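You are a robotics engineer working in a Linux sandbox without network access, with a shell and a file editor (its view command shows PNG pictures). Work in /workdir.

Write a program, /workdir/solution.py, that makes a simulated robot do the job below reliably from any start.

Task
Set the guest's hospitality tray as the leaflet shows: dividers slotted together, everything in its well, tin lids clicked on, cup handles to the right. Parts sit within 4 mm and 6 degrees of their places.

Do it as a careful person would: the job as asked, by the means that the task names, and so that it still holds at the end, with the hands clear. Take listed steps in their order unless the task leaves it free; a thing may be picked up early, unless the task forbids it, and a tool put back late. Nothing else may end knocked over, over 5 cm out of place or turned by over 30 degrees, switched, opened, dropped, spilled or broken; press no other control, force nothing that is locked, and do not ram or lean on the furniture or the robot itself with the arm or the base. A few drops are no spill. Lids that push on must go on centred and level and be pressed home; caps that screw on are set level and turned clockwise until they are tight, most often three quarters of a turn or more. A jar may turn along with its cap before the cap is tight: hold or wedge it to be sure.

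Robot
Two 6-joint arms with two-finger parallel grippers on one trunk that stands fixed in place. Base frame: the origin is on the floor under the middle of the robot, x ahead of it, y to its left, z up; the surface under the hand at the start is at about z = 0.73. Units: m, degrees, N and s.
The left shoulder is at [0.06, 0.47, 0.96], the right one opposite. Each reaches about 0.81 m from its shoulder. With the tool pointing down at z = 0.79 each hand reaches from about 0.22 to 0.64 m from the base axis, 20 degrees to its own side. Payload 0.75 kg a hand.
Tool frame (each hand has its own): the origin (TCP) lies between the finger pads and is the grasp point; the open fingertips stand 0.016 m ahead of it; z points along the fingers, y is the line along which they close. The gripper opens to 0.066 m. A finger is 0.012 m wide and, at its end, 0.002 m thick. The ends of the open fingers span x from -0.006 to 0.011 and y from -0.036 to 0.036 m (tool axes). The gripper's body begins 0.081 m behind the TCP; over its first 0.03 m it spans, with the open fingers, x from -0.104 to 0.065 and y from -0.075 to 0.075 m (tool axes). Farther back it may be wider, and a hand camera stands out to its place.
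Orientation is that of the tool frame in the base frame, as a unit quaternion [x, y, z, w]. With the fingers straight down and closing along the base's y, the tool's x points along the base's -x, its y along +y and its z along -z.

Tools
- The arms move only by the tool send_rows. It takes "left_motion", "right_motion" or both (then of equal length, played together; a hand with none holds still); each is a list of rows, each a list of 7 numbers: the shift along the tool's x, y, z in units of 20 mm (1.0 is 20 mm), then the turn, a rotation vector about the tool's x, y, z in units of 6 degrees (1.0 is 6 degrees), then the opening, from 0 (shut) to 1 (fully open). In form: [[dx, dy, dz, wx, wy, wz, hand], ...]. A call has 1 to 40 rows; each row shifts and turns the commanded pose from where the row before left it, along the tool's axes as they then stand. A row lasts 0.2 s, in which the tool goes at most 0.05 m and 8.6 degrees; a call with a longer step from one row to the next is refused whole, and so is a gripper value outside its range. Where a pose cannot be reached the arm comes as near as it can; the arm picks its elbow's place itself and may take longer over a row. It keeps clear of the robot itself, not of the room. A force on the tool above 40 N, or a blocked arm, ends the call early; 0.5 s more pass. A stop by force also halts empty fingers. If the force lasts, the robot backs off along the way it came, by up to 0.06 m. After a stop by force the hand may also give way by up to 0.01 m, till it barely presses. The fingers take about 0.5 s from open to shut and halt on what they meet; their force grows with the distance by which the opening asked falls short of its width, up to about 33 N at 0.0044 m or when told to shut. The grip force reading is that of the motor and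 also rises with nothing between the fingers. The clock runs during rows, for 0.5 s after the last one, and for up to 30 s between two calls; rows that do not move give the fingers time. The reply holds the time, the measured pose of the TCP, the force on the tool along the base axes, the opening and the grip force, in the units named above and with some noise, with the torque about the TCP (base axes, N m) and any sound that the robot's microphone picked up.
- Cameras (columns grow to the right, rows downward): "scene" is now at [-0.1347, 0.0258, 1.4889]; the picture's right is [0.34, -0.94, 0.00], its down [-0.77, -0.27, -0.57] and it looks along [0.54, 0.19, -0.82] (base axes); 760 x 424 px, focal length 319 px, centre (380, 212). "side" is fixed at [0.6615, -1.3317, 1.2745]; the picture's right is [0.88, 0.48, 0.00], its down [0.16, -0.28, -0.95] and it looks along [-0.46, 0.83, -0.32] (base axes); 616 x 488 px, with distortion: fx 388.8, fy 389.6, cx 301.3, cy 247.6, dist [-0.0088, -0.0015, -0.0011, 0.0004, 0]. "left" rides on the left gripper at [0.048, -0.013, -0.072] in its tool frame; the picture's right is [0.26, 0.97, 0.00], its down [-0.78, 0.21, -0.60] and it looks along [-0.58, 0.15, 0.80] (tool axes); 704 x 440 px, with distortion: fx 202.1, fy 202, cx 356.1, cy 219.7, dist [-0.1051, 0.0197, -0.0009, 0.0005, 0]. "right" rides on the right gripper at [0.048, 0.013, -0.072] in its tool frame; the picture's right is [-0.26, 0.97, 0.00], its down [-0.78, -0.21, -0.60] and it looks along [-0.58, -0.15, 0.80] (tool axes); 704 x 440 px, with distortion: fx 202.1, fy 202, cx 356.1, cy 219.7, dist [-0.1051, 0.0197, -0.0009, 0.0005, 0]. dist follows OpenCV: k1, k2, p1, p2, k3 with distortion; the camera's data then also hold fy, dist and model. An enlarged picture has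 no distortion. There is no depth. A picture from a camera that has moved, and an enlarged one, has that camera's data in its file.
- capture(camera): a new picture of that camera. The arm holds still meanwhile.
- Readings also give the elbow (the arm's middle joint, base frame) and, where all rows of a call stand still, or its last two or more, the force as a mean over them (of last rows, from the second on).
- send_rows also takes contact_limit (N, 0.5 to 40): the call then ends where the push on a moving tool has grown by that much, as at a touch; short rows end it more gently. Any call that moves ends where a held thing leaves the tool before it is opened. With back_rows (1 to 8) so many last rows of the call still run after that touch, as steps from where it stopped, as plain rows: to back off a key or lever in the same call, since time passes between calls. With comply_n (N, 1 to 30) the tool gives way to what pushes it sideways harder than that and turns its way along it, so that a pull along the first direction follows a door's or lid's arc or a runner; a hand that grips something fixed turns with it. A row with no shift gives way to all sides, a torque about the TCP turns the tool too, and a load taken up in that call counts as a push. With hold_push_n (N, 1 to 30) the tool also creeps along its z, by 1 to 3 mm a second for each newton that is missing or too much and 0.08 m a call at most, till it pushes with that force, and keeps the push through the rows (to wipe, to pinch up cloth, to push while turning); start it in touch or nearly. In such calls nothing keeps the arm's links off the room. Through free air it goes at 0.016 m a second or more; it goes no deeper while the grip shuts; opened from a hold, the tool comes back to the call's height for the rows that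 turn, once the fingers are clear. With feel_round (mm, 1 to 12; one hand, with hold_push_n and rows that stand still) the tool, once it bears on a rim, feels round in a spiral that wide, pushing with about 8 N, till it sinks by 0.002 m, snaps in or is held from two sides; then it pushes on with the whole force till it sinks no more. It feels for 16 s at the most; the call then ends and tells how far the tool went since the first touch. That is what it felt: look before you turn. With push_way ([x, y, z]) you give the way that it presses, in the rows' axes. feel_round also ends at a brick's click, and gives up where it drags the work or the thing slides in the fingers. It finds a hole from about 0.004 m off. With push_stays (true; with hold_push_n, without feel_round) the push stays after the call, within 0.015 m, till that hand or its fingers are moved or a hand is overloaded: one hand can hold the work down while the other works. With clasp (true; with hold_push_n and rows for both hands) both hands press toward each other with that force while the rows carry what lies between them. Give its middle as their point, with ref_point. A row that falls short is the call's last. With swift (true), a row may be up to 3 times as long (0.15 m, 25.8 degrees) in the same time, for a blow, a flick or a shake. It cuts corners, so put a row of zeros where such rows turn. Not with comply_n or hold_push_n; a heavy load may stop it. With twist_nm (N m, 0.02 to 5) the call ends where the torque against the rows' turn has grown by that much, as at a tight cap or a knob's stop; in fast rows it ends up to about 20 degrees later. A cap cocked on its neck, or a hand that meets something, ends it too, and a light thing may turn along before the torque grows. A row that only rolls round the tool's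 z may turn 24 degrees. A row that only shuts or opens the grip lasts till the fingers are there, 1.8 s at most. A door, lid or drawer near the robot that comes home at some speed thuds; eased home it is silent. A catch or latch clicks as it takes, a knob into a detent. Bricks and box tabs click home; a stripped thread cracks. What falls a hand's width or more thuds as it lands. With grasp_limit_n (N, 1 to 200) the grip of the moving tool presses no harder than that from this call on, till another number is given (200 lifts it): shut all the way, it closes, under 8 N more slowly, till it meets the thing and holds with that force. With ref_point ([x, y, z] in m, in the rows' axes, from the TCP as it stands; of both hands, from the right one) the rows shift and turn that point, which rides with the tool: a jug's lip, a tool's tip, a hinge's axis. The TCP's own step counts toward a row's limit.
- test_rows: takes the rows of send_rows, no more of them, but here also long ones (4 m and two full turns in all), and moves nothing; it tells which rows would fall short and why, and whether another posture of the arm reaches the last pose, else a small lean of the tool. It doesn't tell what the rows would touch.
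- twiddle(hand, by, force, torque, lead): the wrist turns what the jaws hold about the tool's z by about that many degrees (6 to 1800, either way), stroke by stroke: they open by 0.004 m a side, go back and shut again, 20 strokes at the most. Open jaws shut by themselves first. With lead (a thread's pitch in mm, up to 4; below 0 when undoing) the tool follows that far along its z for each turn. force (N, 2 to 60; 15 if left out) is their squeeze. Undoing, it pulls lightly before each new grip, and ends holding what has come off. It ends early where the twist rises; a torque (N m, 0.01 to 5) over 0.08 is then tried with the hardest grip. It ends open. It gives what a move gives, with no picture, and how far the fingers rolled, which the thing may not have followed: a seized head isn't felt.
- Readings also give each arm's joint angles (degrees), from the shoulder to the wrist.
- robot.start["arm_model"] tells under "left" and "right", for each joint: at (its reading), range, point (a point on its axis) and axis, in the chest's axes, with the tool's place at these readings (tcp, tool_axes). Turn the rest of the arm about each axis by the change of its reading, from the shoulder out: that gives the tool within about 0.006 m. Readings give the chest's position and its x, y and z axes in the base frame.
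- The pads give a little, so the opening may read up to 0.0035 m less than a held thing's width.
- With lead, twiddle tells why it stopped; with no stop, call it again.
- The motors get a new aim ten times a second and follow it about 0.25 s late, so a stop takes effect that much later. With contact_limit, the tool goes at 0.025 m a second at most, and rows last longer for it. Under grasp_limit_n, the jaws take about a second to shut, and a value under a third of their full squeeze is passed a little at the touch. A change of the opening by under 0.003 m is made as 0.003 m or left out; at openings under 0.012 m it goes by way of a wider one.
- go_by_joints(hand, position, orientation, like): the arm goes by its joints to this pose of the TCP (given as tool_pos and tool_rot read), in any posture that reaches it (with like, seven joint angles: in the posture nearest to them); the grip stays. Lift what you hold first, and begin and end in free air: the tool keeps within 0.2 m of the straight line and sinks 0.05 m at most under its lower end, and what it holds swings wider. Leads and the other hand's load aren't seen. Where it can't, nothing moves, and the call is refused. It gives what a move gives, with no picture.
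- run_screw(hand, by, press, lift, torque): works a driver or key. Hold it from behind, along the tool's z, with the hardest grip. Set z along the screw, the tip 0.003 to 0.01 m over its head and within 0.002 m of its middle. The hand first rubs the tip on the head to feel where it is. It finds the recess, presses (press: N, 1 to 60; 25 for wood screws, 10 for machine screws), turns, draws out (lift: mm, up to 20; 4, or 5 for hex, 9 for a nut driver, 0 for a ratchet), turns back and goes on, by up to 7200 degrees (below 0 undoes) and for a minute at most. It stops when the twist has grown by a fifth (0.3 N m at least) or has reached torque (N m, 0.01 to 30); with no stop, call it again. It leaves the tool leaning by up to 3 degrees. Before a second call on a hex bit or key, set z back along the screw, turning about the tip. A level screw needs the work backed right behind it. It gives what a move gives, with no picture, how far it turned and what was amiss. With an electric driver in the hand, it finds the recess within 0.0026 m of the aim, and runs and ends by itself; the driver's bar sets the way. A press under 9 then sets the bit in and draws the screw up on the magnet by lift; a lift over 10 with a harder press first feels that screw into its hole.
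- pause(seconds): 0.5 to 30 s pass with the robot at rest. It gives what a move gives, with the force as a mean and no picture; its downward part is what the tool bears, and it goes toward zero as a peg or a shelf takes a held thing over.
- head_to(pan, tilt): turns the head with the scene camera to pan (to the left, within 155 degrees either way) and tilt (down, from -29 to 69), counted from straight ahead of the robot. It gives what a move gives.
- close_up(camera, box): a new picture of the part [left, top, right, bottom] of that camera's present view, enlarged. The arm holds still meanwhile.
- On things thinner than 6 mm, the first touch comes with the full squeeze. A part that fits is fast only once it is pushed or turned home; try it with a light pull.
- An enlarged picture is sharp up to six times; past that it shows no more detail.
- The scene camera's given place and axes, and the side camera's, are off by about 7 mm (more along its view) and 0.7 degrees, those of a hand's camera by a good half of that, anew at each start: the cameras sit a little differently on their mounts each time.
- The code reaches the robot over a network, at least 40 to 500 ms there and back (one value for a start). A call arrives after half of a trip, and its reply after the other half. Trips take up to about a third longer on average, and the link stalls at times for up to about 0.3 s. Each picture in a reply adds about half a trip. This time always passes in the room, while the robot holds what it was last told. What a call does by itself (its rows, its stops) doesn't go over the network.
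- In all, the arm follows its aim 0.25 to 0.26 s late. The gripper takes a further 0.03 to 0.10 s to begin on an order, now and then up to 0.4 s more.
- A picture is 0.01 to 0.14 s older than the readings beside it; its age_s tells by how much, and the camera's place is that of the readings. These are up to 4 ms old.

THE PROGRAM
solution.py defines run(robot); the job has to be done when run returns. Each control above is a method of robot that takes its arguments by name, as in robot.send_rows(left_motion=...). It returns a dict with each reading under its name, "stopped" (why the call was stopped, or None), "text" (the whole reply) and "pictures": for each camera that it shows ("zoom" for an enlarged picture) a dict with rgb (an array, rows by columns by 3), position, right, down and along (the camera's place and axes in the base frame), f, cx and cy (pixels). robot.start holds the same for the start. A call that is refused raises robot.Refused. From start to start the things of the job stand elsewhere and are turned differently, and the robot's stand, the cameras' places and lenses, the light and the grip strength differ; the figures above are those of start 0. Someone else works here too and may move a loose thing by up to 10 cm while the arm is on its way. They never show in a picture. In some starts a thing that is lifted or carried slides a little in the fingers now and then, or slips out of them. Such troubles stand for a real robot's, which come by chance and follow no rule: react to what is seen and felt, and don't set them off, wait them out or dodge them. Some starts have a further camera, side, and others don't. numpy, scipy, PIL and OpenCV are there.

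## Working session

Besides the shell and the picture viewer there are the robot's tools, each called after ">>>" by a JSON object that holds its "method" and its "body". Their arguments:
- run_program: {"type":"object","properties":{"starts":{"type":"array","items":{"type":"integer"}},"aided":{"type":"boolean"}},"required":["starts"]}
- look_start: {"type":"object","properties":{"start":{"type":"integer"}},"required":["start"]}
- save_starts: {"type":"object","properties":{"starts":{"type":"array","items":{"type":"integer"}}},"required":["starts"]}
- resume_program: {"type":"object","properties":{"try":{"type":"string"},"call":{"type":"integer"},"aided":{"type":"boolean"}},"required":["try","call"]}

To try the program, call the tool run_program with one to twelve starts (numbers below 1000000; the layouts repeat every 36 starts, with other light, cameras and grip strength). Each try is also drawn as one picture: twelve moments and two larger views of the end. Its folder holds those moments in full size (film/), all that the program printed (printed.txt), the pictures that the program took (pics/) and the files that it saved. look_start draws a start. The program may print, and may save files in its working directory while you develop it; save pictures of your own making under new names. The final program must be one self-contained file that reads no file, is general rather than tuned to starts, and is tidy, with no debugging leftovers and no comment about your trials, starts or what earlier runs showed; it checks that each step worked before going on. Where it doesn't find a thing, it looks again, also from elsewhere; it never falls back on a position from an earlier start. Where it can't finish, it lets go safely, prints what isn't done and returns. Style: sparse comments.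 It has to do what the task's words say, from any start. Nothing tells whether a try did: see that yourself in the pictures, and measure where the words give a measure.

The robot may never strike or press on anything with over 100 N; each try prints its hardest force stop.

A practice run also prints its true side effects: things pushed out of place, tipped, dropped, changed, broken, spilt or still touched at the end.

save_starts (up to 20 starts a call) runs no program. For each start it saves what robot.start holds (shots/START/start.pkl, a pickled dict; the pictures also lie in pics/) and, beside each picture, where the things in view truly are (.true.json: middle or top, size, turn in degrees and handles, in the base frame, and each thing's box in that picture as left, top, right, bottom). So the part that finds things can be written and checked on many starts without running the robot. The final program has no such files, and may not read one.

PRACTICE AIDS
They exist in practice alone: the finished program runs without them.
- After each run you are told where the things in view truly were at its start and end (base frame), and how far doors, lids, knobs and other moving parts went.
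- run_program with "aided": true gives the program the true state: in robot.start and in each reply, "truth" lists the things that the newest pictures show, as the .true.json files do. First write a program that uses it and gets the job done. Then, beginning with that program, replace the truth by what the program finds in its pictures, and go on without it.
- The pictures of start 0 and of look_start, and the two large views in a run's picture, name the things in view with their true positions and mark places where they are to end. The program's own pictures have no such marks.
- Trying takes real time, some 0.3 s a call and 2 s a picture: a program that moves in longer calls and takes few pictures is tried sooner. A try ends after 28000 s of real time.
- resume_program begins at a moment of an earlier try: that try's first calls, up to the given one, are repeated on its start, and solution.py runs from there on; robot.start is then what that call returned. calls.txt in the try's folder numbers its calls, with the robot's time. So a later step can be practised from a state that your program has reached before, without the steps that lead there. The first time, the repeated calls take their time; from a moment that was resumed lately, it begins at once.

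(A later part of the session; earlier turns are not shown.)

```bash
cd /workdir; cat src/30_shapes* src/35_kinds*
```

```text
# Shapes give the edges that an eye would see. Their measures are in mm, each in its own frame with z up from its foot.
FLOOR, FOAM, RIM, POSTS = 7.55, 14.0, 24.5, 26.0
INNER, OUTER = (172.5, 102.5), (180.0, 110.0)
BLOCK = ((87.1, -99.8, FOAM), (170.2, -3.65, 24.0))
CROSSING, GROOVE = (82.05, 14.3), 2.57
WELLS = {
    "mild capsule": [(107.1, -77.7, 13.54), (149.1, -77.7, 13.54)],
    "strong capsule": [(107.1, -23.7, 13.54), (149.1, -23.7, 13.54)],
    "milk": [(-46.0, -7.75, 13.65), (-46.0, -82.75, 13.65)],
    "green tin": [(-13.0, 59.25, 24.8)],
    "red tin": [(48.0, 59.25, 24.8)],
    "sugar bowl": [(128.0, 59.25, 25.0)],
    "saucer": [(-116.0, -44.75, 29.0), (24.0, -44.75, 29.0)],
    "bottle": [(-140.0, 59.25, 27.78), (-76.0, 59.25, 27.78)],
}


def ring(r, z, step, x=0.0, y=0.0):
    """Points of a level circle, their tangents and their outward directions."""
    a = np.linspace(0, 2 * np.pi, max(12, int(2 * np.pi * r / step)), endpoint=False)
    out = np.stack([np.cos(a), np.sin(a), 0 * a], -1)
    return out * r + (x, y, z), np.cross(UP, out), out


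def line(a, b, step):
    a, b = np.array(a, float), np.array(b, float)
    n = max(1, int(norm(b - a) / step))
    return a + (b - a) * ((np.arange(n) + 0.5) / n)[:, None], np.tile(unit(b - a), (n, 1))


def joined(parts):
    return np.vstack([p[0] for p in parts]), np.vstack([p[1] for p in parts])


def towards(P, eye, z):
    """Where the sight lines from P to the eye pass height z."""
    return P + (eye - P) * (z - P[:, 2:]) / np.maximum(eye[2] - P[:, 2:], 1e-3)


def behind_box(P, eye, lo, hi):
    d = eye - P
    d = np.where(np.abs(d) < 1e-9, 1e-9, d)
    a, b = (np.array(lo) - P) / d, (np.array(hi) - P) / d
    enter, leave = np.minimum(a, b).max(1), np.maximum(a, b).min(1)
    return (enter < leave) & (leave > 0) & (enter < 1)


def corners(lo, hi):
    return np.array([(x, y, z) for x in (lo[0], hi[0]) for y in (lo[1], hi[1]) for z in (lo[2], hi[2])], float)


class Shape:
    level = -1.0

    def outline(self, eye, step):
        P, t = self.edges(eye / MM, step / MM)
        P = P * MM
        return P[P[:, 2] > self.level], t[P[:, 2] > self.level]

    def sunk_to(self, level):
        """The same shape without the edges that a well hides."""
        shape = copy.copy(self)
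        shape.level = level + 0.7 * MM if level > 0.7 * MM else -1.0
        return shape


class TrayShape(Shape):
    """x runs to the guest's right and y away from the guest."""

    size, height = 360 * MM, POSTS * MM
    skin = np.array([(x, y, z) for x in np.linspace(-180, 180, 19) for y in np.linspace(-110, 110, 12) for z in (0, POSTS)]) * MM
    hulls = [skin]

    def edges(self, eye, step):
        (ix, iy), (gx, gy), ((x0, y0, _), (x1, y1, top)) = INNER, CROSSING, BLOCK
        parts, rim = [], []
        for kind, wells in WELLS.items():
            mouth, bottom = (top, FOAM) if "capsule" in kind else (FOAM, FLOOR)
            for x, y, r in wells:
                P, t, _ = ring(r, bottom, step, x, y)
                ok = np.linalg.norm(towards(P, eye, mouth)[:, :2] - (x, y), axis=1) < r - 0.3
                (parts if mouth == FOAM else rim).extend([ring(r, mouth, step, x, y), (P[ok], t[ok])])
        for s in (-1, 1):
            parts += [line((a, gy + s * GROOVE, FOAM), (b, gy + s * GROOVE, FOAM), step) for a, b in ((8 - ix, gx - 4), (gx + 4, ix - 8))]
            parts += [line((gx + s * GROOVE, a, FOAM), (gx + s * GROOVE, b, FOAM), step) for a, b in ((-iy, gy - 4), (gy + 4, iy))]
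            parts += [line((-ix, s * iy, FOAM), (gx, s * iy, FOAM), step), line((s * ix, gy + 12, FOAM), (s * ix, iy, FOAM), step)]
        parts.append(line((-ix, -iy, FOAM), (-ix, gy - 12, FOAM), step))
        P, t = joined(parts)
        ok = ~behind_box(P, eye, (x0 - 1, y0 - 1, FOAM), (x1 + 1, y1 + 1, top))
        block = [(x0, y0, top), (x1, y0, top), (x1, y1, top), (x0, y1, top)]
        P, t = joined([(P[ok], t[ok])] + rim + [line(block[i - 1], block[i], step) for i in range(4)])
        ok = (np.abs(towards(P, eye, RIM)[:, :2]) < np.array(INNER) - 0.5).all(1)
        parts = [(P[ok], t[ok])]
        ox, oy, oz = OUTER[0] - 0.4, OUTER[1] - 0.5, RIM + 0.45
        for s in (-1, 1):
            parts += [line((-ix, s * iy, RIM), (ix, s * iy, RIM), step), line((s * ix, -iy, RIM), (s * ix, iy, RIM), step)]
            if s * eye[1] < oy:
                parts.append(line((-ox, s * oy, oz), (ox, s * oy, oz), step))
            if s * eye[0] < ox:
                parts.append(line((s * ox, -oy, oz), (s * ox, oy, oz), step))
        return joined(parts)


class Turned(Shape):
    """A round thing: its outer profile, the circles and flanks that show as edges, circles seen through a mouth, and a ridged lip."""

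    def __init__(self, profile, circles, flanks=(), sunk=(), lip=None):
        self.profile = np.array(profile, float)
        self.circles = [(*c, 0, 0)[:4] for c in circles]
        self.flanks, self.sunk, self.lip = flanks, sunk, lip
        self.crown = [(lip[0] + side * lip[2], lip[1]) for side in (-1, 1)] if lip else [c[:2] for c in circles if c[1] == circles[-1][1] and c[0] > 9]
        self.radius, self.height = self.profile.max(0) * MM
        self.size = max(2 * self.radius, self.height)
        self.levels = np.unique(np.r_[np.linspace(0, self.profile[-1, 1], 14), self.profile[:, 1]])
        self.skin = np.vstack([ring(r, z, min(r * 0.4, 10))[0] for r, z in self.profile]) * MM
        self.hulls = [self.skin]
        wide = self.levels[self.width(self.levels) > 0.62 * self.radius / MM].max()
        self.tiers = [(0, self.radius, wide * MM), (0, self.width(self.levels[self.levels > wide]).max(initial=0) * MM, self.height)]

    def width(self, z):
        return np.interp(z, self.profile[:, 1], self.profile[:, 0])

    def hides(self, P, eye):
        rise = eye[2] - P[:, 2:]
        s = (self.levels - P[:, 2:]) / np.where(np.abs(rise) < 1e-3, 1e-3, rise)
        Q = P[:, None, :2] + s[..., None] * (eye[:2] - P[:, None, :2])
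        return ((s > 1e-6) & (s < 1) & (np.linalg.norm(Q, axis=-1) < self.width(self.levels) - 0.25)).any(1)

    def edges(self, eye, step):
        parts = []
        for r, z, round_r, round_z in self.circles:
            P, t, out = ring(r, z, step)
            facing = ((eye - P) * out).sum(1)
            # Seen from near by, a rounded edge is sharp only where it is the outline.
            ok = ~self.hides(P, eye) & ((facing * round_z <= 0) | (step > 1.4 * round_r))
            a = np.arctan2(np.abs(facing), abs(eye[2] - z))[:, None]
            parts.append(((P + out * round_r * (np.cos(a) - 1) + UP * round_z * (np.sin(a) - 1))[ok], t[ok]))
        far, way = np.hypot(*eye[:2]), np.arctan2(eye[1], eye[0])
        for z0, z1 in self.flanks:
            n = max(2, int((z1 - z0) / step / 1.3))
            z = z0 + (z1 - z0) * (np.arange(n) + 0.5) / n
            r, slope = self.width(z), (self.width(z + 0.3) - self.width(z - 0.3)) / 0.6
            c = (r + slope * (eye[2] - z)) / max(far, 1e-3)
            z, r, slope, c = (v[np.abs(c) < 0.95] for v in (z, r, slope, c))
            for side in (-1, 1):
                a = way + side * np.arccos(c)
                P = np.stack([r * np.cos(a), r * np.sin(a), z], -1)
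                ok = ~self.hides(P, eye)
                parts.append((P[ok], unit(np.cross(np.stack([np.cos(a), np.sin(a), -slope], -1), eye - P))[ok]))
        for r, z, mouth, top in self.sunk:
            P, t, _ = ring(r, z, step)
            ok = (np.linalg.norm(towards(P, eye, top)[:, :2], axis=1) < mouth - 0.3) & (eye[2] > top)
            parts.append((P[ok], t[ok]))
        if self.lip:
            r, z, half, crest = self.lip
            P, t, out = ring(r, z, step)
            facing = ((eye - P) * out).sum(1)
            for side in (-1, 1):
                behind_crest = -side * facing * crest > (eye[2] - z) * half
                ok = (eye[2] > z + 2) | (facing > 0)
                parts.append(((P + np.where(behind_crest[:, None], UP * crest, out * side * half))[ok], t[ok]))
        return joined(parts)


class Cup(Turned):
    """A round thing with a handle, a bent rod on the side of x."""

    HANDLE = np.insert([(28, 47.2), (38.53, 47.76), (42.62, 45.83), (44.39, 41.76), (44.64, 32.72), (42.24, 29.08), (27, 22.23)], 1, 0, 1)
    ROD = 3.09

    def __init__(self, *arguments):
        super().__init__(*arguments)
        rod = np.vstack([self.HANDLE + self.ROD * d for d in np.vstack([np.eye(3), -np.eye(3)])]) * MM
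        self.hulls, self.skin = [self.skin, rod], np.vstack([self.skin, rod])
        self.tiers += [(x * MM, 6 * MM, 52 * MM) for x in (33, 39, 45)]

    def handle(self, eye, step):
        P, t = joined([line(a, b, step / 1.5) for a, b in zip(self.HANDLE, self.HANDLE[1:])])
        side = unit(np.cross(t, eye - P)) * self.ROD
        E, t = np.vstack([P + side, P - side]), np.vstack([t, t])
        sight = unit(eye - E)
        apart = np.linalg.norm(np.cross(P[None] - E[:, None], sight[:, None]), axis=-1).min(1)
        ok = ~self.hides(E, eye) & (apart > 0.85 * self.ROD)
        return E[ok], t[ok]

    def edges(self, eye, step):
        return joined([super().edges(eye, step), self.handle(eye, step)])


class Divider(Shape):
    """A board along x with a slot from its upper or lower edge; it may stand in a holder (length, width, height)."""

    def __init__(self, length, slot, slot_up, holder=None):
        self.size, self.radius, self.height = length * MM, length / 2 * MM, 34 * MM
        self.slot, self.slot_up = slot, slot_up
        half, a, b = length / 2, slot - GROOVE, slot + GROOVE
        notch = [(b, 34), (b, 17), (a, 17), (a, 34)] if slot_up else [(b, 0), (b, 17), (a, 17), (a, 0)]
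        face = [(half, 0), (half, 34), *notch, (-half, 34), (-half, 0)] if slot_up else [(half, 34), (half, 0), *notch, (-half, 0), (-half, 34)]
        self.lines = [((p[0], y, p[1]), (q[0], y, q[1])) for y in (-2, 2) for p, q in zip(face, face[1:] + face[:1])]
        self.lines += [((x, -2, z), (x, 2, z)) for x, z in face]
        bridge = (0, 17) if slot_up else (17, 34)
        self.boxes = [((-half, -2, 0), (a, 2, 34)), ((b, -2, 0), (half, 2, 34)), ((-half, -2, bridge[0]), (half, 2, bridge[1]))]
        self.hulls = [corners((x, -2, 0), (x + length / 10, 2, 34)) * MM for x in np.arange(10) * length / 10 - half]
        self.skin = np.array([(x, y, z) for x in np.linspace(-half, half, 24) for y in (-2, 2) for z in (0, 34)]) * MM
        if holder:
            x, y, z = holder[0] / 2, holder[1] / 2, holder[2]
            self.boxes.append(((-x, -y, -4), (x, y, z)))

    def notch(self):
        """The same board with only its slot's edges."""
        part = copy.copy(self)
        part.lines, part.size = [(a, b) for a, b in self.lines if max(abs(a[0] - self.slot), abs(b[0] - self.slot)) < 4], 20 * MM
        return part

    def edges(self, eye, step):
        # Edges across the length are few, so they are sampled more closely.
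        P, t = joined([line(a, b, step if a[0] != b[0] else step / 3) for a, b in self.lines])
        ok = ~np.any([behind_box(P, eye, np.add(lo, 0.02), np.subtract(hi, 0.02)) for lo, hi in self.boxes], 0)
        return P[ok], t[ok]


class Sheet(Shape):
    """The leaflet: it rises along z from the middle of its lower edge, and x points behind it."""

    size, height, half, lean = 420 * MM, 297 * MM, 210 * MM, 27 * DEG
    skin = corners((0, -half, 0), (0, half, height))

    def edges(self, eye, step):
        y, z = self.half / MM, self.height / MM
        return joined([line((0, -y, 0), (0, y, 0), step), line((0, -y, 0), (0, -y, z), step), line((0, y, 0), (0, y, z), step)])


class Fingers(Shape):
    """The fingers in the tool's frame."""

    size = 30 * MM
    BULK = [(7.8, 0, 16.7), (-1.7, 0, 16.3), (-13, 3, -15), (7.8, 2.4, 16.7), (12.9, 12.8, -8), (-24, 5, -55), (9, 30, -27),
            (19, 32, -40), (21, 33, -49), (15, 34, -56), (-17, 6, -60)]
    BASE = corners((-17, 6, -90), (21, 36, -50))

    def __init__(self, opening):
        self.half = opening / 2 / MM
        self.hulls = [(np.array(part) + (0, self.half, 0)) * (1, s, 1) * MM for part in (self.BULK, self.BASE) for s in (-1, 1)]

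    def edges(self, eye, step):
        a, b, c, d, e = np.array([(7.79, 0.26, 16.73), (-1.71, 0.08, 16.32), (-12.99, 3.21, -15), (12.88, 12.79, -8), (7.79, 2.39, 16.73)]) + (0, self.half, 0)
        return joined([line((p + (q - p) * 0.1) * (1, s, 1), (p + (q - p) * 0.92) * (1, s, 1), norm(q - p) / n)
                       for s in (-1, 1) for p, q, n in ((a, b, 12), (b, c, 24), (e, d, 24))])


class Grip:
    """A hold at some height and width of a part. One that scoops has a finger go under an edge, which the pinch then turns."""

    def __init__(self, height, width, force, scoops=0):
        self.height, self.width, self.force, self.scoops = height * MM, width * MM, force, scoops
        self.before, self.after = min(SPAN, (scoops or width + 13) * MM), min(SPAN, (14 if scoops else width + 6) * MM)


class Kind:
    """A sort of part: its shape, a ring (radius, height) that shows its colour, and its grips when it stands and when it lies."""

    def __init__(self, name, shape, ring=None, colour=None, grip=None, loose=1.0, lying=()):
        self.name, self.shape, self.ring, self.colour, self.loose = name, shape, ring, colour, loose * MM
        self.round, self.standing = type(shape) is Turned, [Grip(*grip)] if grip else []
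        self.lying = [Grip(*values) for values in lying] or self.standing


def portion(foot, waist, top, height):
    rings, flange = [(r, height) for r in (top, 11.27, 9.97, 4.47)], height - 1.7
    return Turned([(foot, 0), (waist, flange - 0.01), (16.02, flange), (16.02, height)], [(foot, 0.8), (16.02, flange), *rings], [(2, flange - 2)])


CAPSULE, MILK = portion(11.45, 12.88, 16.02, 28.75), portion(12.4, 14.18, 15.5, 26.6)
TIN = Turned([(24.07, 0), (24.07, 49.7), (22.53, 50.05), (22.53, 59.75)],
             [(24.07, 1), (24.07, 49.7), (22.53, 50.07), (22.53, 59.75, 2.2, 2.2), (21.38, 59.751)], [(2, 48), (52, 57)])
LID = Turned([(24.03, 0), (24.03, 14.87)], [(24.03, 0), (24.03, 14.87, 1.76, 1.76)], [(1, 13)])
LID_ON_TIN = Turned([(24.05, -40), (24.05, 14.87)], [(24.03, 14.87, 1.76, 1.76)], [(-40, 13)])
SHUT_TIN = Turned([(24.05, 0), (24.05, 65.37)], [(24.07, 1), (24.03, 65.37, 1.76, 1.76)], [(2, 63)])
BOWL = Turned([(24.12, 0), (24.22, 8.22), (28.12, 23.71), (28.0, 45.7)], [(24.12, 1.03)], [(2, 7), (11, 21), (26, 43)],
              [(21.03, 4.7, 24.98, 45.7)], (26.54, 45.76, 1.57, 1.14))
BOWL_LID = Turned([(23, 0), (23, 6.3), (28.07, 6.31), (28.07, 9.26), (6.7, 13.3), (7.5, 27.6)],
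                  [(7.5, 27.6, 2.7, 2.7), (28.07, 6.32), (28.07, 9.26, 1.2, 1.2)], [(15, 25)])
SAUCER = Turned([(28, 0), (28, 7), (53.3, 18), (53.3, 19.7)], [(53.3, 18), (53.3, 19.7)], [], [(22.35, 11.7, 53.3, 19.7), (20.9, 7.7, 22.35, 11.7)])
CUP_LINES = ([(18.7, 0), (20.55, 5), (24.86, 11), (26.8, 20), (29, 35), (29.44, 56)], [(18.7, 0)], [(6, 54)],
             [(16.73, 5.7, 26.32, 56)], (27.88, 56, 1.56, 1.14))
CUP = Cup(*CUP_LINES)
BODIES = {CUP: Turned(*CUP_LINES)}
BOTTLE = Turned([(27.4, 0), (27.4, 95), (22.5, 115), (13, 130), (13, 139.39), (15.55, 139.4), (15.55, 156.3)],
                [(27.4, 0, 4.4, -4.4), (27.4, 36.2), (27.4, 44.9), (27.4, 78.2), (15.55, 139.4), (15.55, 156.3, 2.4, 2.4)], [(5, 128), (140, 153)])
WHITE, BLUE, WOOD = (0.0, 0.02), (-0.42, -0.58), (0.25, 0.47)
KINDS = {kind.name: kind for kind in [
    Kind("tray", TrayShape()),
    Kind("long divider", Divider(342, CROSSING[0], True), None, WOOD, (27, 4, 40), 0.55, [(30, 4, 40, 22), (17, 34, 20)]),
    Kind("short divider", Divider(202, CROSSING[1], False), None, WOOD, (27, 4, 40), 0.55, [(30, 4, 40, 22), (17, 34, 20)]),
    Kind("mild capsule", CAPSULE, (13.6, 28.75), (0.45, 0.62), (25, 32, 14), 2.0),
    Kind("strong capsule", CAPSULE, (13.6, 28.75), (0.35, -0.5), (25, 32, 14), 2.0),
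    Kind("milk", MILK, (13.3, 26.6), BLUE, (23, 32, 14), 1.3),
    Kind("green tin", TIN, (24.07, 45), (-0.45, -0.05), (42, 48, 25), 0.9),
    Kind("red tin", TIN, (24.07, 45), (0.6, 0.35), (42, 48, 25), 0.9),
    Kind("sugar bowl", BOWL, (26.4, 45.7), WHITE, (38, 56, 25), 1.1),
    Kind("green lid", LID, (15, 14.87), (-0.55, -0.05), (11.5, 48, 20), 0.8),
    Kind("red lid", LID, (15, 14.87), (0.72, 0.35), (11.5, 48, 20), 0.8),
    Kind("shut green tin", SHUT_TIN, (15, 65.37), (-0.55, -0.05), (45, 48, 25), 0.9),
    Kind("shut red tin", SHUT_TIN, (15, 65.37), (0.72, 0.35), (45, 48, 25), 0.9),
    Kind("sugar lid", BOWL_LID, (22, 10.2), WHITE, (23, 15, 25), 1.8),
    Kind("saucer", SAUCER, (42, 19.7), WHITE, (18, 3.3, 30, 16.3), 1.0),
    Kind("cup", CUP, (28, 56), WHITE, (46, 59, 25), 2.0),
    Kind("bottle", BOTTLE, (9, 156.3), BLUE, (149, 31, 40), 0.7, [(62, 54.8, 40)])]}
HOLDERS = {"long divider": (220, 35, 10), "short divider": (130, 35, 10)}


class Thing:
    """A part as far as it is known; `seat` is its place on the tray once it is there."""

    def __init__(self, kind, T, cov, shape=None):
        self.kind, self.T, self.cov, self.shape = kind, T, cov, shape or kind.shape
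        self.seat, self.hidden, self.grip = None, 0.0, None

    @property
    def middle(self):
        return apply(self.T, (0, 0, self.shape.height / 2))

    @property
    def points(self):
        return apply(self.T, self.shape.skin)

    @property
    def top(self):
        return self.points[:, 2].max()

    @property
    def fallen(self):
        """Whether a loose thing does not stand upright on the table or in its holder."""
        return self.seat is None and (tilt_of(self.T) > 5 * DEG or self.T[2, 3] > TABLE + 0.005 if self.kind.ring else tilt_of(self.T) > 12 * DEG)
```

```bash
cd /workdir; cat src/70_world.py src/50_find.py
```

```text
class Slot:
    """A place in the tray, or on the part in another slot. `depth` is how far its part goes down once it enters."""

    def __init__(self, name, x, y, z, depth, yaw=0.0, base=None):
        self.kind, self.seat, self.depth = KINDS[name], flat(x * MM, y * MM, z * MM, yaw), depth * MM
        self.base, self.thing, self.on_tray, self.tries, self.turns = base, None, z > 1, 0, turns(self.kind.round)
        self.needs_press = bool(base) and self.kind.shape is LID
        # A tin's lid that is home shows no lower edge.
        self.hides = self.on_tray * (2.5 if self.needs_press else FOAM - FLOOR if name in HOLDERS else depth) * MM
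        # A part that is less high above its seat than this has gone in.
        self.entered = 0.004 if self.needs_press else max(0.0025, (self.kind.round and name != "bottle") * self.hides - 0.0015)

    def holds(self, T):
        """Whether a part at T, in the tray's frame, sits here."""
        miss = gap(T, self.seat)
        return norm(miss[:2]) < 3.2 * MM and miss[2] < 2.6 * MM and tilt_of(T) < 4 * DEG and (self.kind.round or abs(miss[5]) < 4 * DEG)


def leaflet_order():
    slots = [Slot("long divider", 0, CROSSING[1], FLOOR, POSTS - FLOOR), Slot("short divider", CROSSING[0], 0, FLOOR, 34, 90 * DEG)]
    for name in ("strong capsule", "mild capsule"):
        slots += [Slot(name, x, y, FOAM, BLOCK[1][2] - FOAM) for x, y, _ in WELLS[name]]

    def wells(*names):
        return [Slot(name, x, y, FLOOR, FOAM - FLOOR) for name in names for x, y, _ in WELLS[name]]

    def on(base, name, z, depth):
        return Slot(name, *base.seat[:2, 3] / MM, FLOOR + z, depth, base=base)

    green, red, bowl = jars = wells("green tin", "red tin", "sugar bowl")
    lids = [on(green, "green lid", 50.5, 9.5), on(red, "red lid", 50.5, 9.5), on(bowl, "sugar lid", 39.4, 6.3)]
    saucers = wells("saucer")
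    return slots + wells("milk") + jars + lids + saucers + [on(saucer, "cup", 7.7, 4) for saucer in saucers] + wells("bottle")


class World:
    """What is known of the things, and the looking that keeps it true."""

    def __init__(self, link):
        self.link, self.slots = link, leaflet_order()
        self.things, self.lost, self.phantoms, self.fixtures = [], [], [], {}
        self.tray, self.head, self.first, self.ground = None, None, None, None

    def obstacles(self, *without):
        held = [arm.held for arm in self.link.arms]
        return Obstacles([t for t in self.things if t not in without and t not in held], self.fixtures.values())

    def holders(self, but=None):
        return [apply(T, corners(lo, hi)) for name, (T, lo, hi) in self.fixtures.items() if name in HOLDERS and name != but]

    def goal(self, slot):
        T = self.tray.T @ slot.seat
        if slot.base:
            T[:2, 3] = apply(slot.base.thing.T, slot.seat[:3, 3] - slot.base.seat[:3, 3])[:2]
        return T

    def forget(self, thing):
        self.things.remove(thing)
        self.lost.append(thing)
        for slot in self.slots:
            if slot.thing is thing:
                slot.thing = None

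    def join(self, lid, slot):
        """Makes one thing of a tin and the lid that has clicked onto it."""
        base, tin = slot.base, slot.base.thing
        tin.kind = base.kind = KINDS["shut " + tin.kind.name]
        tin.shape, tin.T, tin.cov = tin.kind.shape, lid.T @ inv(slot.seat) @ base.seat, lid.cov + spread(0.5, 0.2)
        tin.seat, base.thing, base.tries = inv(self.tray.T) @ tin.T, None, 0
        self.things.remove(lid)
        self.slots.remove(slot)
        return tin, base

    def gapes(self, lid, view):
        return seam(*self.sights(lid, [view], view.T, lid.cov)[0], lid) > 0.13

    def spare(self, kind):
        """The things of a kind that are not yet in their slots."""
        return [t for t in self.things if t.kind is kind and all(slot.thing is not t for slot in self.slots)]

    def follow_tray(self):
        for thing in self.things:
            if thing.seat is not None:
                thing.T = self.tray.T @ thing.seat

    def sights(self, thing, views, C, cov):
        margin = min(0.05, 0.004 + 3 * np.sqrt(np.diag(cov)[:3].max()) + 2 * thing.shape.size * np.sqrt(np.diag(cov)[3:5].max()))
        others = in_front(self.things, thing, C[:3, 3])
        return [masked(view, C, thing.shape, thing.T, others, margin) for view in views]

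    def observe(self, arm, thing, views, least=0.5):
        """Fits a standing thing in a hand's pictures; what differs from the forecast corrects both the thing and the arm."""
        H = -carry(thing.T[:3, 3] - arm.pose[:3, 3]) @ arm.sensitivity()
        pushed = spread(np.array([6, 6, 0.5]), np.array([0.3, 0.3, 2])) + (thing is not self.tray) * spread(np.array([0, 0, 2]), np.array([4, 4, 0]))
        fit = None
        for trial_cov in (thing.cov, thing.cov + pushed):
            trial_S = H @ arm.P @ H.T + trial_cov
            trial = locate(thing.shape.sunk_to(thing.hidden), thing.T, trial_S, self.sights(thing, views, arm.pose @ arm.mount, trial_S))
            if trial.good(least):
                fit, cov, S = trial, trial_cov, trial_S
            if trial.good(0.7):
                break
            least = max(least + 0.1, trial.match + 0.12)
        if fit is None:
            return False
        seen, share = gap(fit.T, thing.T), cov @ np.linalg.inv(S)
        arm.learn(H, S, fit, seen)
        thing.T = nudge(thing.T, share @ seen)
        thing.cov = cov - share @ (S - fit.cov) @ share.T + spread(np.array([0.1, 0.1, 0.05]), np.array([0.01, 0.01, 0.02]))
        if thing.seat is not None:
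            thing.seat = inv(self.tray.T) @ thing.T
        self.follow_tray()
        if arm.held:
            arm.held.T = arm.pose @ arm.hold
        return True

    def observe_hold(self, arm, views):
        """Measures how the held thing sits in the fingers, where it may have slid or pivoted."""
        thing, T = arm.held, arm.pose
        thing.T = T @ arm.hold
        about_pads = carry(arm.hold[:3, 3] - PAD)
        for shift, turn, least in (((0.5, 0.15, 0.5), (0.3, 1, 0.2), 0.62), ((4, 0.6, 4), (2, 10, 2), 0.5)):
            cov = turned(arm.hold_cov + about_pads @ spread(np.array(shift), np.array(turn)) @ about_pads.T, T[:3, :3])
            fit = locate(thing.shape.sunk_to(thing.hidden), thing.T, cov, self.sights(thing, views, T @ arm.mount, cov))
            if fit.good(least):
                thing.T, arm.hold, arm.hold_cov = fit.T, inv(T) @ fit.T, turned(fit.cov, T[:3, :3].T)
                return True
        return False

    def observe_from_head(self, arm):
        """Measures the held thing against the tray with the head's camera, and tells whether the tray is where it was."""
        thing, T = arm.held, arm.pose
        view = self.overview(self.link.panorama(self.tray.points))
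        tray = self.check(view, self.tray, 2, 0.5, True)
        C, cov = self.tray.T @ inv(tray.T) @ view.T, turned(arm.hold_cov, T[:3, :3]) + spread(0.15, 0.02)
        fit = locate(thing.shape.sunk_to(thing.hidden), thing.T, cov, self.sights(thing, [view], C, cov))
        if tray.good(0.6, 150) and fit.good(0.6, 60):
            thing.T, arm.hold, arm.hold_cov = fit.T, inv(T) @ fit.T, turned(fit.cov, T[:3, :3].T)
        return tray.good(0.6, 150) and norm((tray.T - self.tray.T)[:2, 3]) < 3 * MM

    def overview(self, view):
        """A picture of the head's camera, with the arms marked as blind."""
        view.T = view.told if self.head is None else self.head
        for arm in self.link.arms:
            for hull in arm_hulls(arm):
                view.cover(view.blind, apply(inv(view.T), hull))
        return view

    def loose(self):
        held = [arm.held for arm in self.link.arms]
        return [t for t in self.things if t is not self.tray and t.seat is None and t not in held]

    def check(self, view, thing, shift, turn=1, wide=False):
        """Fits a thing near where it is thought to be."""
        sight = masked(view, view.T, thing.shape, thing.T, in_front(self.things, thing, view.T[:3, 3]))
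        shape, cov = thing.shape.sunk_to(thing.hidden), spread(np.array([shift, shift, shift / 2]), np.array([0.3, 0.3, turn]))
        return locate(shape, thing.T, cov, [sight]) if wide else refine(shape, thing.T, thing.T, cov, [sight], (3, 2))

    def hidden_from(self, view, thing):
        """Whether a picture shows too little of a thing's place to tell if it is there."""
        return self.behind_leaflet(view, thing) or self.check(view, thing, 2).shown < 0.15 * view.f[0] * thing.shape.size

    def behind_leaflet(self, view, thing):
        return any(behind_box(apply(inv(T) @ thing.T, thing.shape.skin), apply(inv(T), view.T[:3, 3]), lo - 0.01, hi + 0.01).any()
                   for name, (T, lo, hi) in self.fixtures.items() if name == "leaflet")

    def glance(self, arm):
        """A loose thing that, as the head or a hand sees, no longer stands where it was."""
        def gone(fit):
            return fit.shown >= 18 and fit.match < 0.42

        scene = View(self.link.call("capture", camera="scene")["pictures"]["scene"])
        doubtful = [thing for thing in self.loose() if thing.kind.ring and not thing.fallen]
        for view, closer in ((self.overview(scene), lambda P: self.overview(self.link.panorama(P))), (arm.picture(), arm.enlarged)):
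            for thing in [thing for thing in doubtful if not self.behind_leaflet(view, thing)]:
                fit = self.check(view, thing, 2)
                if gone(fit):
                    fit = self.check(closer(thing.points), thing, 3, 8, True)
                    if gone(fit):
                        return thing
                if fit.good(0.55, 12):
                    doubtful.remove(thing)

    def survey(self):
        """Finds the tray and the loose things with the head's camera. The arms have to be out of the way."""
        (x0, y0), (x1, y1) = AREA
        view = self.overview(self.link.panorama(np.array([(x, y, z) for y in (y0, y1) for x, z in ((x0 + 0.03, TABLE), (x1, TABLE + 0.15))])))
        fit = find_tray(view, self.things)
        if fit is None or not fit.good(0.5, 300):
            raise Trouble("the tray is not to be seen")
        if self.head is None:
            # The tray lies level on the table, which tells how the camera truly sits.
            level = pose(view.T[:3, 3], flat(0, 0, 0, yaw_of(fit.T))[:3, :3] @ fit.T[:3, :3].T) @ pose(-view.T[:3, 3])
            level = raised(level, TABLE - (level @ fit.T)[2, 3])
            self.head = view.T = level @ view.T
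            fit.T = level @ fit.T
            self.tray = Thing(KINDS["tray"], fit.T, None)
        self.tray.T, self.tray.cov = flat(*fit.T[:2, 3], TABLE, yaw_of(fit.T)), spread(np.array([0.4, 0.4, 0.1]), np.array([0.03, 0.03, 0.08]))
        loose = self.loose()
        self.things = [self.tray] + [t for t in self.things if t is not self.tray and t not in loose]
        self.follow_tray()
        if "leaflet" not in self.fixtures:
            T = find_leaflet(view)
            if T is not None:
                T = flat(*T[:2, 3], TABLE, yaw_of(T)) @ pose(R=rot((0, 24 * DEG, 0)))
                self.fixtures["leaflet"] = T, np.array([0, -Sheet.half, 0]), np.array([0.12, Sheet.half, Sheet.height])
        self.find(view, AREA)
        self.find_seated(view)
        for thing in loose:
            if thing.kind in self.missing() and not any(t.kind is thing.kind and norm(t.middle - thing.middle) < 0.01 for t in self.things):
                (self.things if self.hidden_from(view, thing) else self.lost).append(thing)
        self.first = self.first or view
        self.find_lost(view, AREA, self.first)
        for slot in self.slots:
            if slot.thing and not any(top.base is slot and top.thing for top in self.slots):
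                fit = self.check(view, slot.thing, 1.5, 6)
                moved = gap(fit.T, slot.thing.T)
                if fit.shown >= 40 and not (fit.good(0.42) and norm(moved[:3]) < 3 * MM and (slot.kind.round or abs(moved[5]) < 4 * DEG)):
                    slot.thing = None
        if self.ground is None:
            self.take_stock()

    def find(self, view, area):
        """Adds the missing things that a picture shows."""
        self.things += find_round(view, [kind for kind in self.missing() if kind.ring], self.things, area)
        for kind in self.missing():
            divider = kind.name in HOLDERS and find_divider(kind, blind_to(view, self.holders(kind.name)), self.things)
            if divider:
                self.things.append(divider)
                x, y, z = np.array(HOLDERS[kind.name]) * MM
                self.fixtures.setdefault(kind.name, (divider.T, np.array([-x / 2, -y / 2, -0.004]), np.array([x / 2, y / 2, z - 0.003])))

    def find_seated(self, view):
        """Adds the missing things that a picture shows in their slots, or under a thing that it shows there."""
        borne = []
        for slot in self.slots[::-1]:
            thing = Thing(slot.kind, self.tray.T @ slot.seat, spread(1.5, np.array([0.5, 0.5, 2])))
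            thing.seat, thing.hidden = slot.seat, slot.hides
            if slot.kind in self.missing() and not any(t.kind is slot.kind and norm(t.middle - thing.middle) < 0.02 for t in self.things):
                if slot in borne or self.check(view, thing, 1.5, 6).good(0.65, 40):
                    self.things.append(thing)
                    borne.append(slot.base)

    def find_lost(self, view, area, earlier=None):
        """Adds the missing things that a picture shows fallen."""
        for lost in {thing.kind: thing for thing in self.lost}.values():
            decoys = [phantom.points for phantom in self.phantoms]
            if lost.kind in self.missing() and lost.kind.ring:
                seats = [self.goal(slot)[:3, 3] for slot in self.slots if slot.kind is lost.kind and slot.base and slot.base.thing]
                self.things += filter(None, [find_fallen(blind_to(unexplained(view, self.things, earlier), decoys), lost, self.things, seats, area)])
            elif lost.kind in self.missing():
                self.things += filter(None, fit_board(view, lost.kind, self.things, *lost.middle[:2], TABLE + 0.012, decoys + self.holders())[:1])

    def take_stock(self):
        """Notes where the table is sure to be, and that of two like wells the one farther from its parts is filled first."""
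        points = np.vstack([self.tray.points, *(t.middle for t in self.things)])
        self.ground = cv2.convexHull(points[:, :2].astype(np.float32))
        for i, (a, b) in enumerate(zip(self.slots, self.slots[1:])):
            parts = [t.middle for t in self.things if t.kind is a.kind is b.kind]
            if parts:
                self.slots[i:i + 2] = sorted((a, b), key=lambda slot: -norm((self.tray.T @ slot.seat)[:3, 3] - np.mean(parts, 0)))

    def missing(self):
        kinds = [slot.kind for slot in self.slots]
        for thing in self.things:
            if thing.kind in kinds:
                kinds.remove(thing.kind)
< truncated lines 270-415 >
...t32), None, cv2.INTER_LINEAR)
    light = np.lib.stride_tricks.sliding_window_view(np.median(light / np.median(light, 0), 1), 5).max(1)
    return float((np.minimum(np.maximum.accumulate(light), np.maximum.accumulate(light[::-1])[::-1]) - light).max())


def find_tray(view, things):
    """The tray's best fit anywhere in a picture. What it holds tells the rim's inner edge from its outer one."""
    top = Overhead(view, TABLE + RIM * MM, 3 * MM)
    grain = [cv2.GaussianBlur(layer, (0, 0), 1.0) for layer in top.grain()]
    rim = [(x * (OUTER[0] - 3), y * (OUTER[1] - 3), 0) for x, y in ((-1, -1), (1, -1), (1, 1), (-1, 1))]
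    P, t = joined([line(rim[i - 1], rim[i], 2) for i in range(4)])
    shape, seated, fits = KINDS["tray"].shape, [thing for thing in things if thing.seat is not None], []
    cov = spread(np.array([7, 7, 8]), np.array([0.7, 0.7, 1.5]))

    def sight(T):
        return [masked(view, view.T, shape, T, [(thing.shape, T @ thing.seat) for thing in seated], 0.03)]

    def with_load(fit):
        load = [(thing.shape.sunk_to(thing.hidden), fit.T @ thing.seat) for thing in seated]
        return fit.match + np.mean([refine(part, T, T, spread(0.7, 0.3), [masked(view, view.T, part, T, [])], (2,)).match for part, T in load] or 0)

    for x, y, yaw in top.peaks(lambda a: top.edge_response(grain, P @ turn_z(a).T * MM, t @ turn_z(a).T), np.arange(0, 180, 2) * DEG, 4, 0.025, 0.1):
        fits += [locate(shape, T, cov, sight(T)) for T in (flat(x, y, TABLE, yaw), flat(x, y, TABLE, yaw + np.pi))]
        if any(fit.good(0.7) for fit in fits):
            break
    if fits and seated:
        best = max(fits, key=with_load).T
        near = [flat(*best[:2, 3], TABLE, yaw_of(best)) @ flat(x, y, 0) for x in (0, -0.007, 0.007) for y in (0, -0.007, 0.007)]
        fits = [refine(shape, T, T, spread(np.array([2, 2, 0.5]), np.array([0.1, 0.1, 0.5])), sight(T)) for T in near]
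    return max(fits, key=with_load, default=None)


def find_leaflet(view):
    """The leaflet's pose, if the picture shows it."""
    top, sheet = Overhead(view, TABLE, 4 * MM, AREA + ((0, 0), (0.06, 0))), Sheet()
    light = cv2.morphologyEx(top.rgb.min(-1), cv2.MORPH_CLOSE, np.ones((3, 3), np.uint8))
    ground, paper = np.percentile(light[top.seen], (50, 96))
    half = sheet.half / MM
    stencil = np.vstack([patch(1, 20, -half, half, 1), patch(-20, -1, -half, half, -1)] +
                        [patch(0, 70, s * (half + d) - 7, s * (half + d) + 7, w) for s in (-1, 1) for d, w in ((-7, 0.3), (14, -0.3))])
    fits = []
    for x, y, yaw in stencil_peaks(top, np.clip((light - ground) / max(paper - ground, 1), 0, 1), stencil, np.arange(-30, 31, 1.5) * DEG, 3):
        T = flat(x, y, TABLE, yaw) @ pose(R=rot((0, sheet.lean, 0)))
        fits.append(locate(sheet, T, spread(np.array([8, 8, 1]), np.array([0.2, 2, 1.5])), [masked(view, view.T, sheet, T, [], 0.03)]))
    best = max(fits, key=lambda fit: fit.match, default=None)
    return best.T if best and best.good(0.45) else None


def blind_to(view, bodies):
    """The picture, blind where the hulls of these sets of points show."""
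    rest = copy.copy(view)
    rest.blind = view.blind.copy()
    for points in bodies:
        rest.cover(rest.blind, apply(inv(view.T), points))
    return rest


def find_divider(kind, view, things):
    """A divider that stands in its holder; which way round it stands is only a guess."""
    top = Overhead(blind_to(view, [thing.points for thing in things]), TABLE + 0.036, 2 * MM)
    half = kind.shape.radius / MM
    stencil = np.vstack([patch(-half, half, -2, 2, 1)] + [patch(-half, half, s * 48 - 4, s * 48 + 4, -0.4) for s in (-1, 1)] +
                        [patch(s * (half + d) - 10, s * (half + d) + 10, -3, 3, w) for s in (-1, 1) for d, w in ((-10, 0.2), (14, -0.4))])
    shape, best = Divider(2 * half, kind.shape.slot, kind.shape.slot_up, HOLDERS[kind.name]), None
    for x, y, yaw in stencil_peaks(top, woody(top.rgb), stencil, np.arange(-45, 135, 2) * DEG, 4):
        for turn in (0, np.pi):
            thing = Thing(kind, flat(x, y, TABLE + 0.004, yaw + turn), spread(np.array([8, 8, 0.7]), np.array([0.3, 0.3, 1.5])), shape)
            fit = locate(shape, thing.T, thing.cov, [masked(view, view.T, shape, thing.T, in_front(things, thing, view.T[:3, 3]), 0.025)])
            if fit.good(0.55, 120) and (best is None or fit.match > best[0]):
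                best = fit.match, Thing(kind, fit.T, spread(np.array([2, 2, 1]), np.array([1, 0.3, 0.5])), shape)


def find_round(view, wanted, things, area=AREA, least=0.6):
    """Finds the wanted kinds of round things where they stand upright on the table, beside the things already known."""
    wanted, things, found, trials = list(wanted), list(things), [], []
    eye, cov = view.T[:3, 3], spread(np.array([2.5, 2.5, 0.7]), np.array([0.3, 0.3, 1]))
    for shape in dict.fromkeys(kind.shape for kind in wanted):
        top = Overhead(view, TABLE + shape.crown[0][1] * MM, 1.3 * MM, area)
        P, t = joined([ring(r, 0, 1.0)[:2] for r, _ in shape.crown])
        grain = [cv2.GaussianBlur(layer, (0, 0), 0.6) for layer in top.grain()]
        for x, y, _ in top.peaks(lambda yaw: top.edge_response(grain, P * MM, t), [0], 14, 0.012, 0.15):
            trials += [Thing(kind, flat(x, y, TABLE), cov) for kind in dict.fromkeys(wanted) if kind.shape is shape]

    def rated(trial):
        sight = masked(view, view.T, trial.shape, trial.T, in_front(things, trial, eye))
        error = colour_error(trial, *sight)
        if error > 0.5:
            return 0.0
        body = BODIES.get(trial.shape, trial.shape)
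        fit = refine(body, trial.T, trial.T, cov, [sight], (4, 3, 2))
        trial.T, trial.sight = fit.T, sight
        return fit.match * min(1, fit.count / 30) - 1.5 * max(0, colour_error(trial, *sight) - 0.2)

    def free(trial):
        return not any(overlap(trial, other) for other in things)

    for _ in range(2):
        scores = [(rated(trial), i) for i, trial in enumerate(trials) if trial.kind in wanted and free(trial)]
        for score, i in sorted(scores, reverse=True):
            trial = trials[i]
            if score > least and trial.kind in wanted and free(trial) and (not found or rated(trial) > least):
                if trial.shape is CUP:
                    face_handle(trial, *trial.sight)
                trial.cov, trial.sight = spread(np.array([1.5, 1.5, 0.7]), np.array([0.3, 0.3, 8])), None
                wanted.remove(trial.kind)
                things.append(trial)
                found.append(trial)
    return found


def unexplained(view, things, earlier=None):
    """The picture, blind to the edges of the known things and to all that an earlier picture shows alike."""
    rest = blind_to(view, [])
    if earlier:
        change = cv2.GaussianBlur(np.sqrt(view.rgb + np.float32(6)) - np.sqrt(earlier.rgb + np.float32(6)), (0, 0), 1.5)
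        rest.blind[cv2.dilate(np.abs(change).max(-1), np.ones((7, 7))) < 0.7] = 1
    for thing in things:
        part, C, mask = masked(view, view.T, thing.shape, thing.T, in_front(things, thing, view.T[:3, 3]))
        for uv in sample(thing.shape.sunk_to(thing.hidden), thing.T, part, C, mask, 0.8 * MM)[0] + view.c - part.c:
            cv2.circle(rest.blind, np.rint(uv).astype(int), 2, 1, -1)
    return rest


def resting(shape, R, x, y, z):
    """The pose of a shape turned by R whose middle is over (x, y) and whose lowest point is at height z."""
    return pose((*((x, y) - R[:2, 2] * shape.height / 2), z - (shape.skin @ R[2]).min()), R)


def find_fallen(view, lost, things, seats, area):
    """A round thing that leans or lies, also on top of others. It is looked for where edges show beside its colour."""
    top, kind = Overhead(view, TABLE + 0.025, 1.5 * MM, area), lost.kind
    edges = np.hypot(*top.grain()) * cv2.dilate((of_colour(kind, top.rgb, view) & top.seen).astype(np.uint8), np.ones((3, 3)))
    far = np.linalg.norm(np.moveaxis(np.indices(edges.shape), 0, -1) * top.cell + top.origin - lost.middle[:2], axis=-1)
    score, best = cv2.GaussianBlur(edges, (0, 0), 0.8 * kind.shape.radius / top.cell) * np.exp(-far / 0.25), (None, 0.42)
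    spots = [(x, y, TABLE + 0.012) for x, y, _ in top.peaks(lambda _: score, [0], 4, 0.05, 0.25 * score.max())]
    for spot in [seat for seat in seats if norm(seat[:2] - lost.middle[:2]) < 0.1] + spots:
        if best[1] < 0.7:
            best = max(best, fit_fallen(view, kind, things, *spot), key=lambda found: found[1])
    return best[0]


def fit_fallen(view, kind, things, x, y, z):
    """A round thing in any attitude near (x, y), on something about as high as z, and how well it shows."""
    shape, eye, level = BODIES.get(kind.shape, kind.shape), view.T[:3, 3], z + 0.018
    top = Overhead(view, level, max(1.3 * MM, shape.size / 45), np.array([x, y]) + np.array([[-1], [1]]) * (0.03 + shape.size))
    grain = [cv2.GaussianBlur(layer, (0, 0), 0.9) for layer in top.grain()]
    steepest, peaks = 0.6 if shape.height < shape.radius else -min(0.45, 0.025 / shape.height), []
    for i, up in enumerate(np.linspace(0.999, steepest, int(np.clip(40000 * shape.size ** 2, 300, 700)))):
        axis = np.array([np.sqrt(1 - up * up) * np.cos(2.4 * i), np.sqrt(1 - up * up) * np.sin(2.4 * i), up])
        T = resting(shape, rot(unit(np.cross(UP, axis)) * np.arccos(up)), x, y, z)
        P, t = shape.outline(apply(inv(T), eye), top.cell)
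        P, ahead, middle = (towards(apply(T, Q), eye, level) for Q in (P, P + 1e-4 * t, [(0, 0, shape.height / 2)]))
        lengthwise = np.abs((ahead - P) @ axis) > np.abs(np.cross(ahead - P, axis)[:, 2])
        score = sum(np.sqrt(top.edge_response(grain, (P - middle)[part], (ahead - P)[part]).clip(0)) for part in (lengthwise, ~lengthwise) if part.any())
        for *at, _ in top.peaks(lambda _: score, [0], 2, 0.015, 0):
            shift = np.r_[at - middle[0, :2], 0] * (eye[2] - T[2, 3]) / (eye[2] - level)
            peaks.append((score[tuple(np.rint((at - top.origin) / top.cell).astype(int))], Thing(kind, pose(shift) @ T, None)))
    tried, best = [], (None, 0.0)
    for _, trial in sorted(peaks, key=lambda peak: -peak[0]):
        if len(tried) < 24 and not any(norm(trial.middle - t.middle) < 0.008 and trial.T[:3, 2] @ t.T[:3, 2] > 0.95 for t in tried):
            tried.append(copy.copy(trial))
            sight = masked(view, view.T, trial.shape, trial.T, in_front(things, trial, eye))
            along, about_middle = np.r_[unit(trial.middle - eye), 0, 0, 0], carry(trial.T[:3, 3] - trial.middle)
            trial.cov = about_middle @ (spread(1.5, 6) + np.outer(along, along) * 0.012 ** 2) @ about_middle.T
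            trial.T = locate(shape, trial.T, trial.cov, [sight], 2).T
            rating = all_round(shape, trial.T, *sight) * min(1, coloured(kind, trial.T, *sight))
            if rating > best[1] and trial.T[2, 2] > steepest - 0.1 and apply(trial.T, shape.skin)[:, 2].min() > TABLE - 0.015:
                best = trial, rating
                if trial.shape is CUP:
                    face_handle(trial, *sight)
    return best


def fit_board(view, kind, things, x, y, z, decoys=()):
    """A divider that lies or stands near (x, y), and how well it shows. Its slot tells which way round it is."""
    shape, eye, best, half = kind.shape, view.T[:3, 3], (None, 0.4), kind.shape.radius / MM
    rest = blind_to(view, [*decoys, *(thing.points for thing in things if thing.kind.name in HOLDERS)])
    top = Overhead(rest, z + 0.006, 2 * MM, np.array([x, y]) + np.array([[-0.36], [0.36]]))
    pale = np.minimum(top.rgb.max(-1) / np.percentile(view.rgb[::4, ::4], 70), 1) ** 3
    stencil = np.vstack([patch(-half, half, -12, 12, 1)] + [patch(s * (half + 14) - 10, s * (half + 14) + 10, -10, 10, -0.2) for s in (-1, 1)])
    for *at, yaw in stencil_peaks(top, woody(top.rgb) * pale, stencil, np.arange(0, 180, 2) * DEG, 3):
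        middle, way = towards(np.array([[*at, z + 0.006]]), eye, z + 0.016)[0], turn_z(yaw)
        for turn, pitch, roll in ((a, b / shape.size, c * DEG) for a in (0, np.pi) for b in (0, 0.028, -0.028) for c in (90, -90, 0)):
            R = way @ rot((0, pitch, 0)) @ rot((0, 0, turn)) @ rot((roll, 0, 0))
            trial = Thing(kind, pose(middle - R[:, 2] * shape.height / 2, R), None)
            sight = masked(view, view.T, shape, trial.T, in_front(things, trial, eye), 0.02)
            along, about_middle = np.r_[unit(trial.middle - eye), 0, 0, 0], carry(trial.T[:3, 3] - trial.middle)
            cov = turned(spread(np.array([7, 3, 2]), np.array([8, 2.5, 1])), way) + np.outer(along, along) * 0.014 ** 2
            trial.cov = about_middle @ cov @ about_middle.T
            fit = locate(shape, trial.T, trial.cov, [sight])
            fit = refine(shape, fit.T, fit.T, trial.cov, [sight], (7, 4, 2))
            notch = refine(shape.notch(), fit.T, fit.T, spread(1.5, 0.05), [sight], (3, 2))
            trial.T, rating = fit.T, 0.7 * all_round(shape, fit.T, *sight) + 0.3 * notch.count / (notch.shown + 6)
            if rating > best[1] and fit.shown > 150 and abs(along[:3] @ fit.T[:3, 1]) > 0.3 and trial.points[:, 2].min() > TABLE - 0.006:
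                best = trial, rating
    return best if best[0] else (None, 0.0)


def all_round(shape, T, view, C, mask):
    """How much of a shape's outline a picture shows, among the edges of the direction that shows worst."""
    uv, n, _ = sample(shape, T, view, C, np.zeros_like(mask), 0.8 * MM)
    if len(uv) < 60:
        return 0.0
    offset, weight = view.edges(uv, n, 2)
    shown = view.clear(uv, mask)
    found, due = ((n.T * w) @ n for w in (shown & (weight > 0) & (np.abs(offset) < 1), 0.35 + 0.65 * shown))
    return np.linalg.eigvals(np.linalg.solve(due + np.eye(2), found)).real.min()


def of_colour(kind, rgb, view):
    white = (np.linalg.norm(tint(rgb) - WHITE, axis=-1) < 0.15) & (rgb.min(-1) > 0.55 * np.percentile(view.rgb[::4, ::4], 90))
    own = np.linalg.norm(tint(rgb) - kind.colour, axis=-1) < 0.25
    return white if kind.colour == WHITE else own | white if kind.shape is MILK else own


def coloured(kind, T, view, C, mask):
    """How much of a thing's picture has its colour, against what is to be expected at least."""
    inside = np.zeros_like(mask)
    view.cover(inside, apply(inv(C) @ T, BODIES.get(kind.shape, kind.shape).skin))
    rgb = view.rgb[(inside > 0) & (mask == 0)]
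    if len(rgb) < 50:
        return 0.0
    return of_colour(kind, rgb, view).mean() / (0.1 if kind.shape is BOTTLE else 0.4 if kind.shape.height > 0.05 else 0.65)


def overlap(thing, other):
    """Whether a round thing would stand where another thing is."""
    x, y, _ = np.abs(apply(inv(other.T), thing.middle)) / MM
    r = thing.shape.radius / MM - 3
    if other.kind.name == "tray":
        return x < OUTER[0] + r and y < OUTER[1] + r
    if isinstance(other.shape, Divider):
        return x < other.shape.radius / MM + r and y < r
    return np.hypot(x, y) < other.shape.radius / MM + r
```

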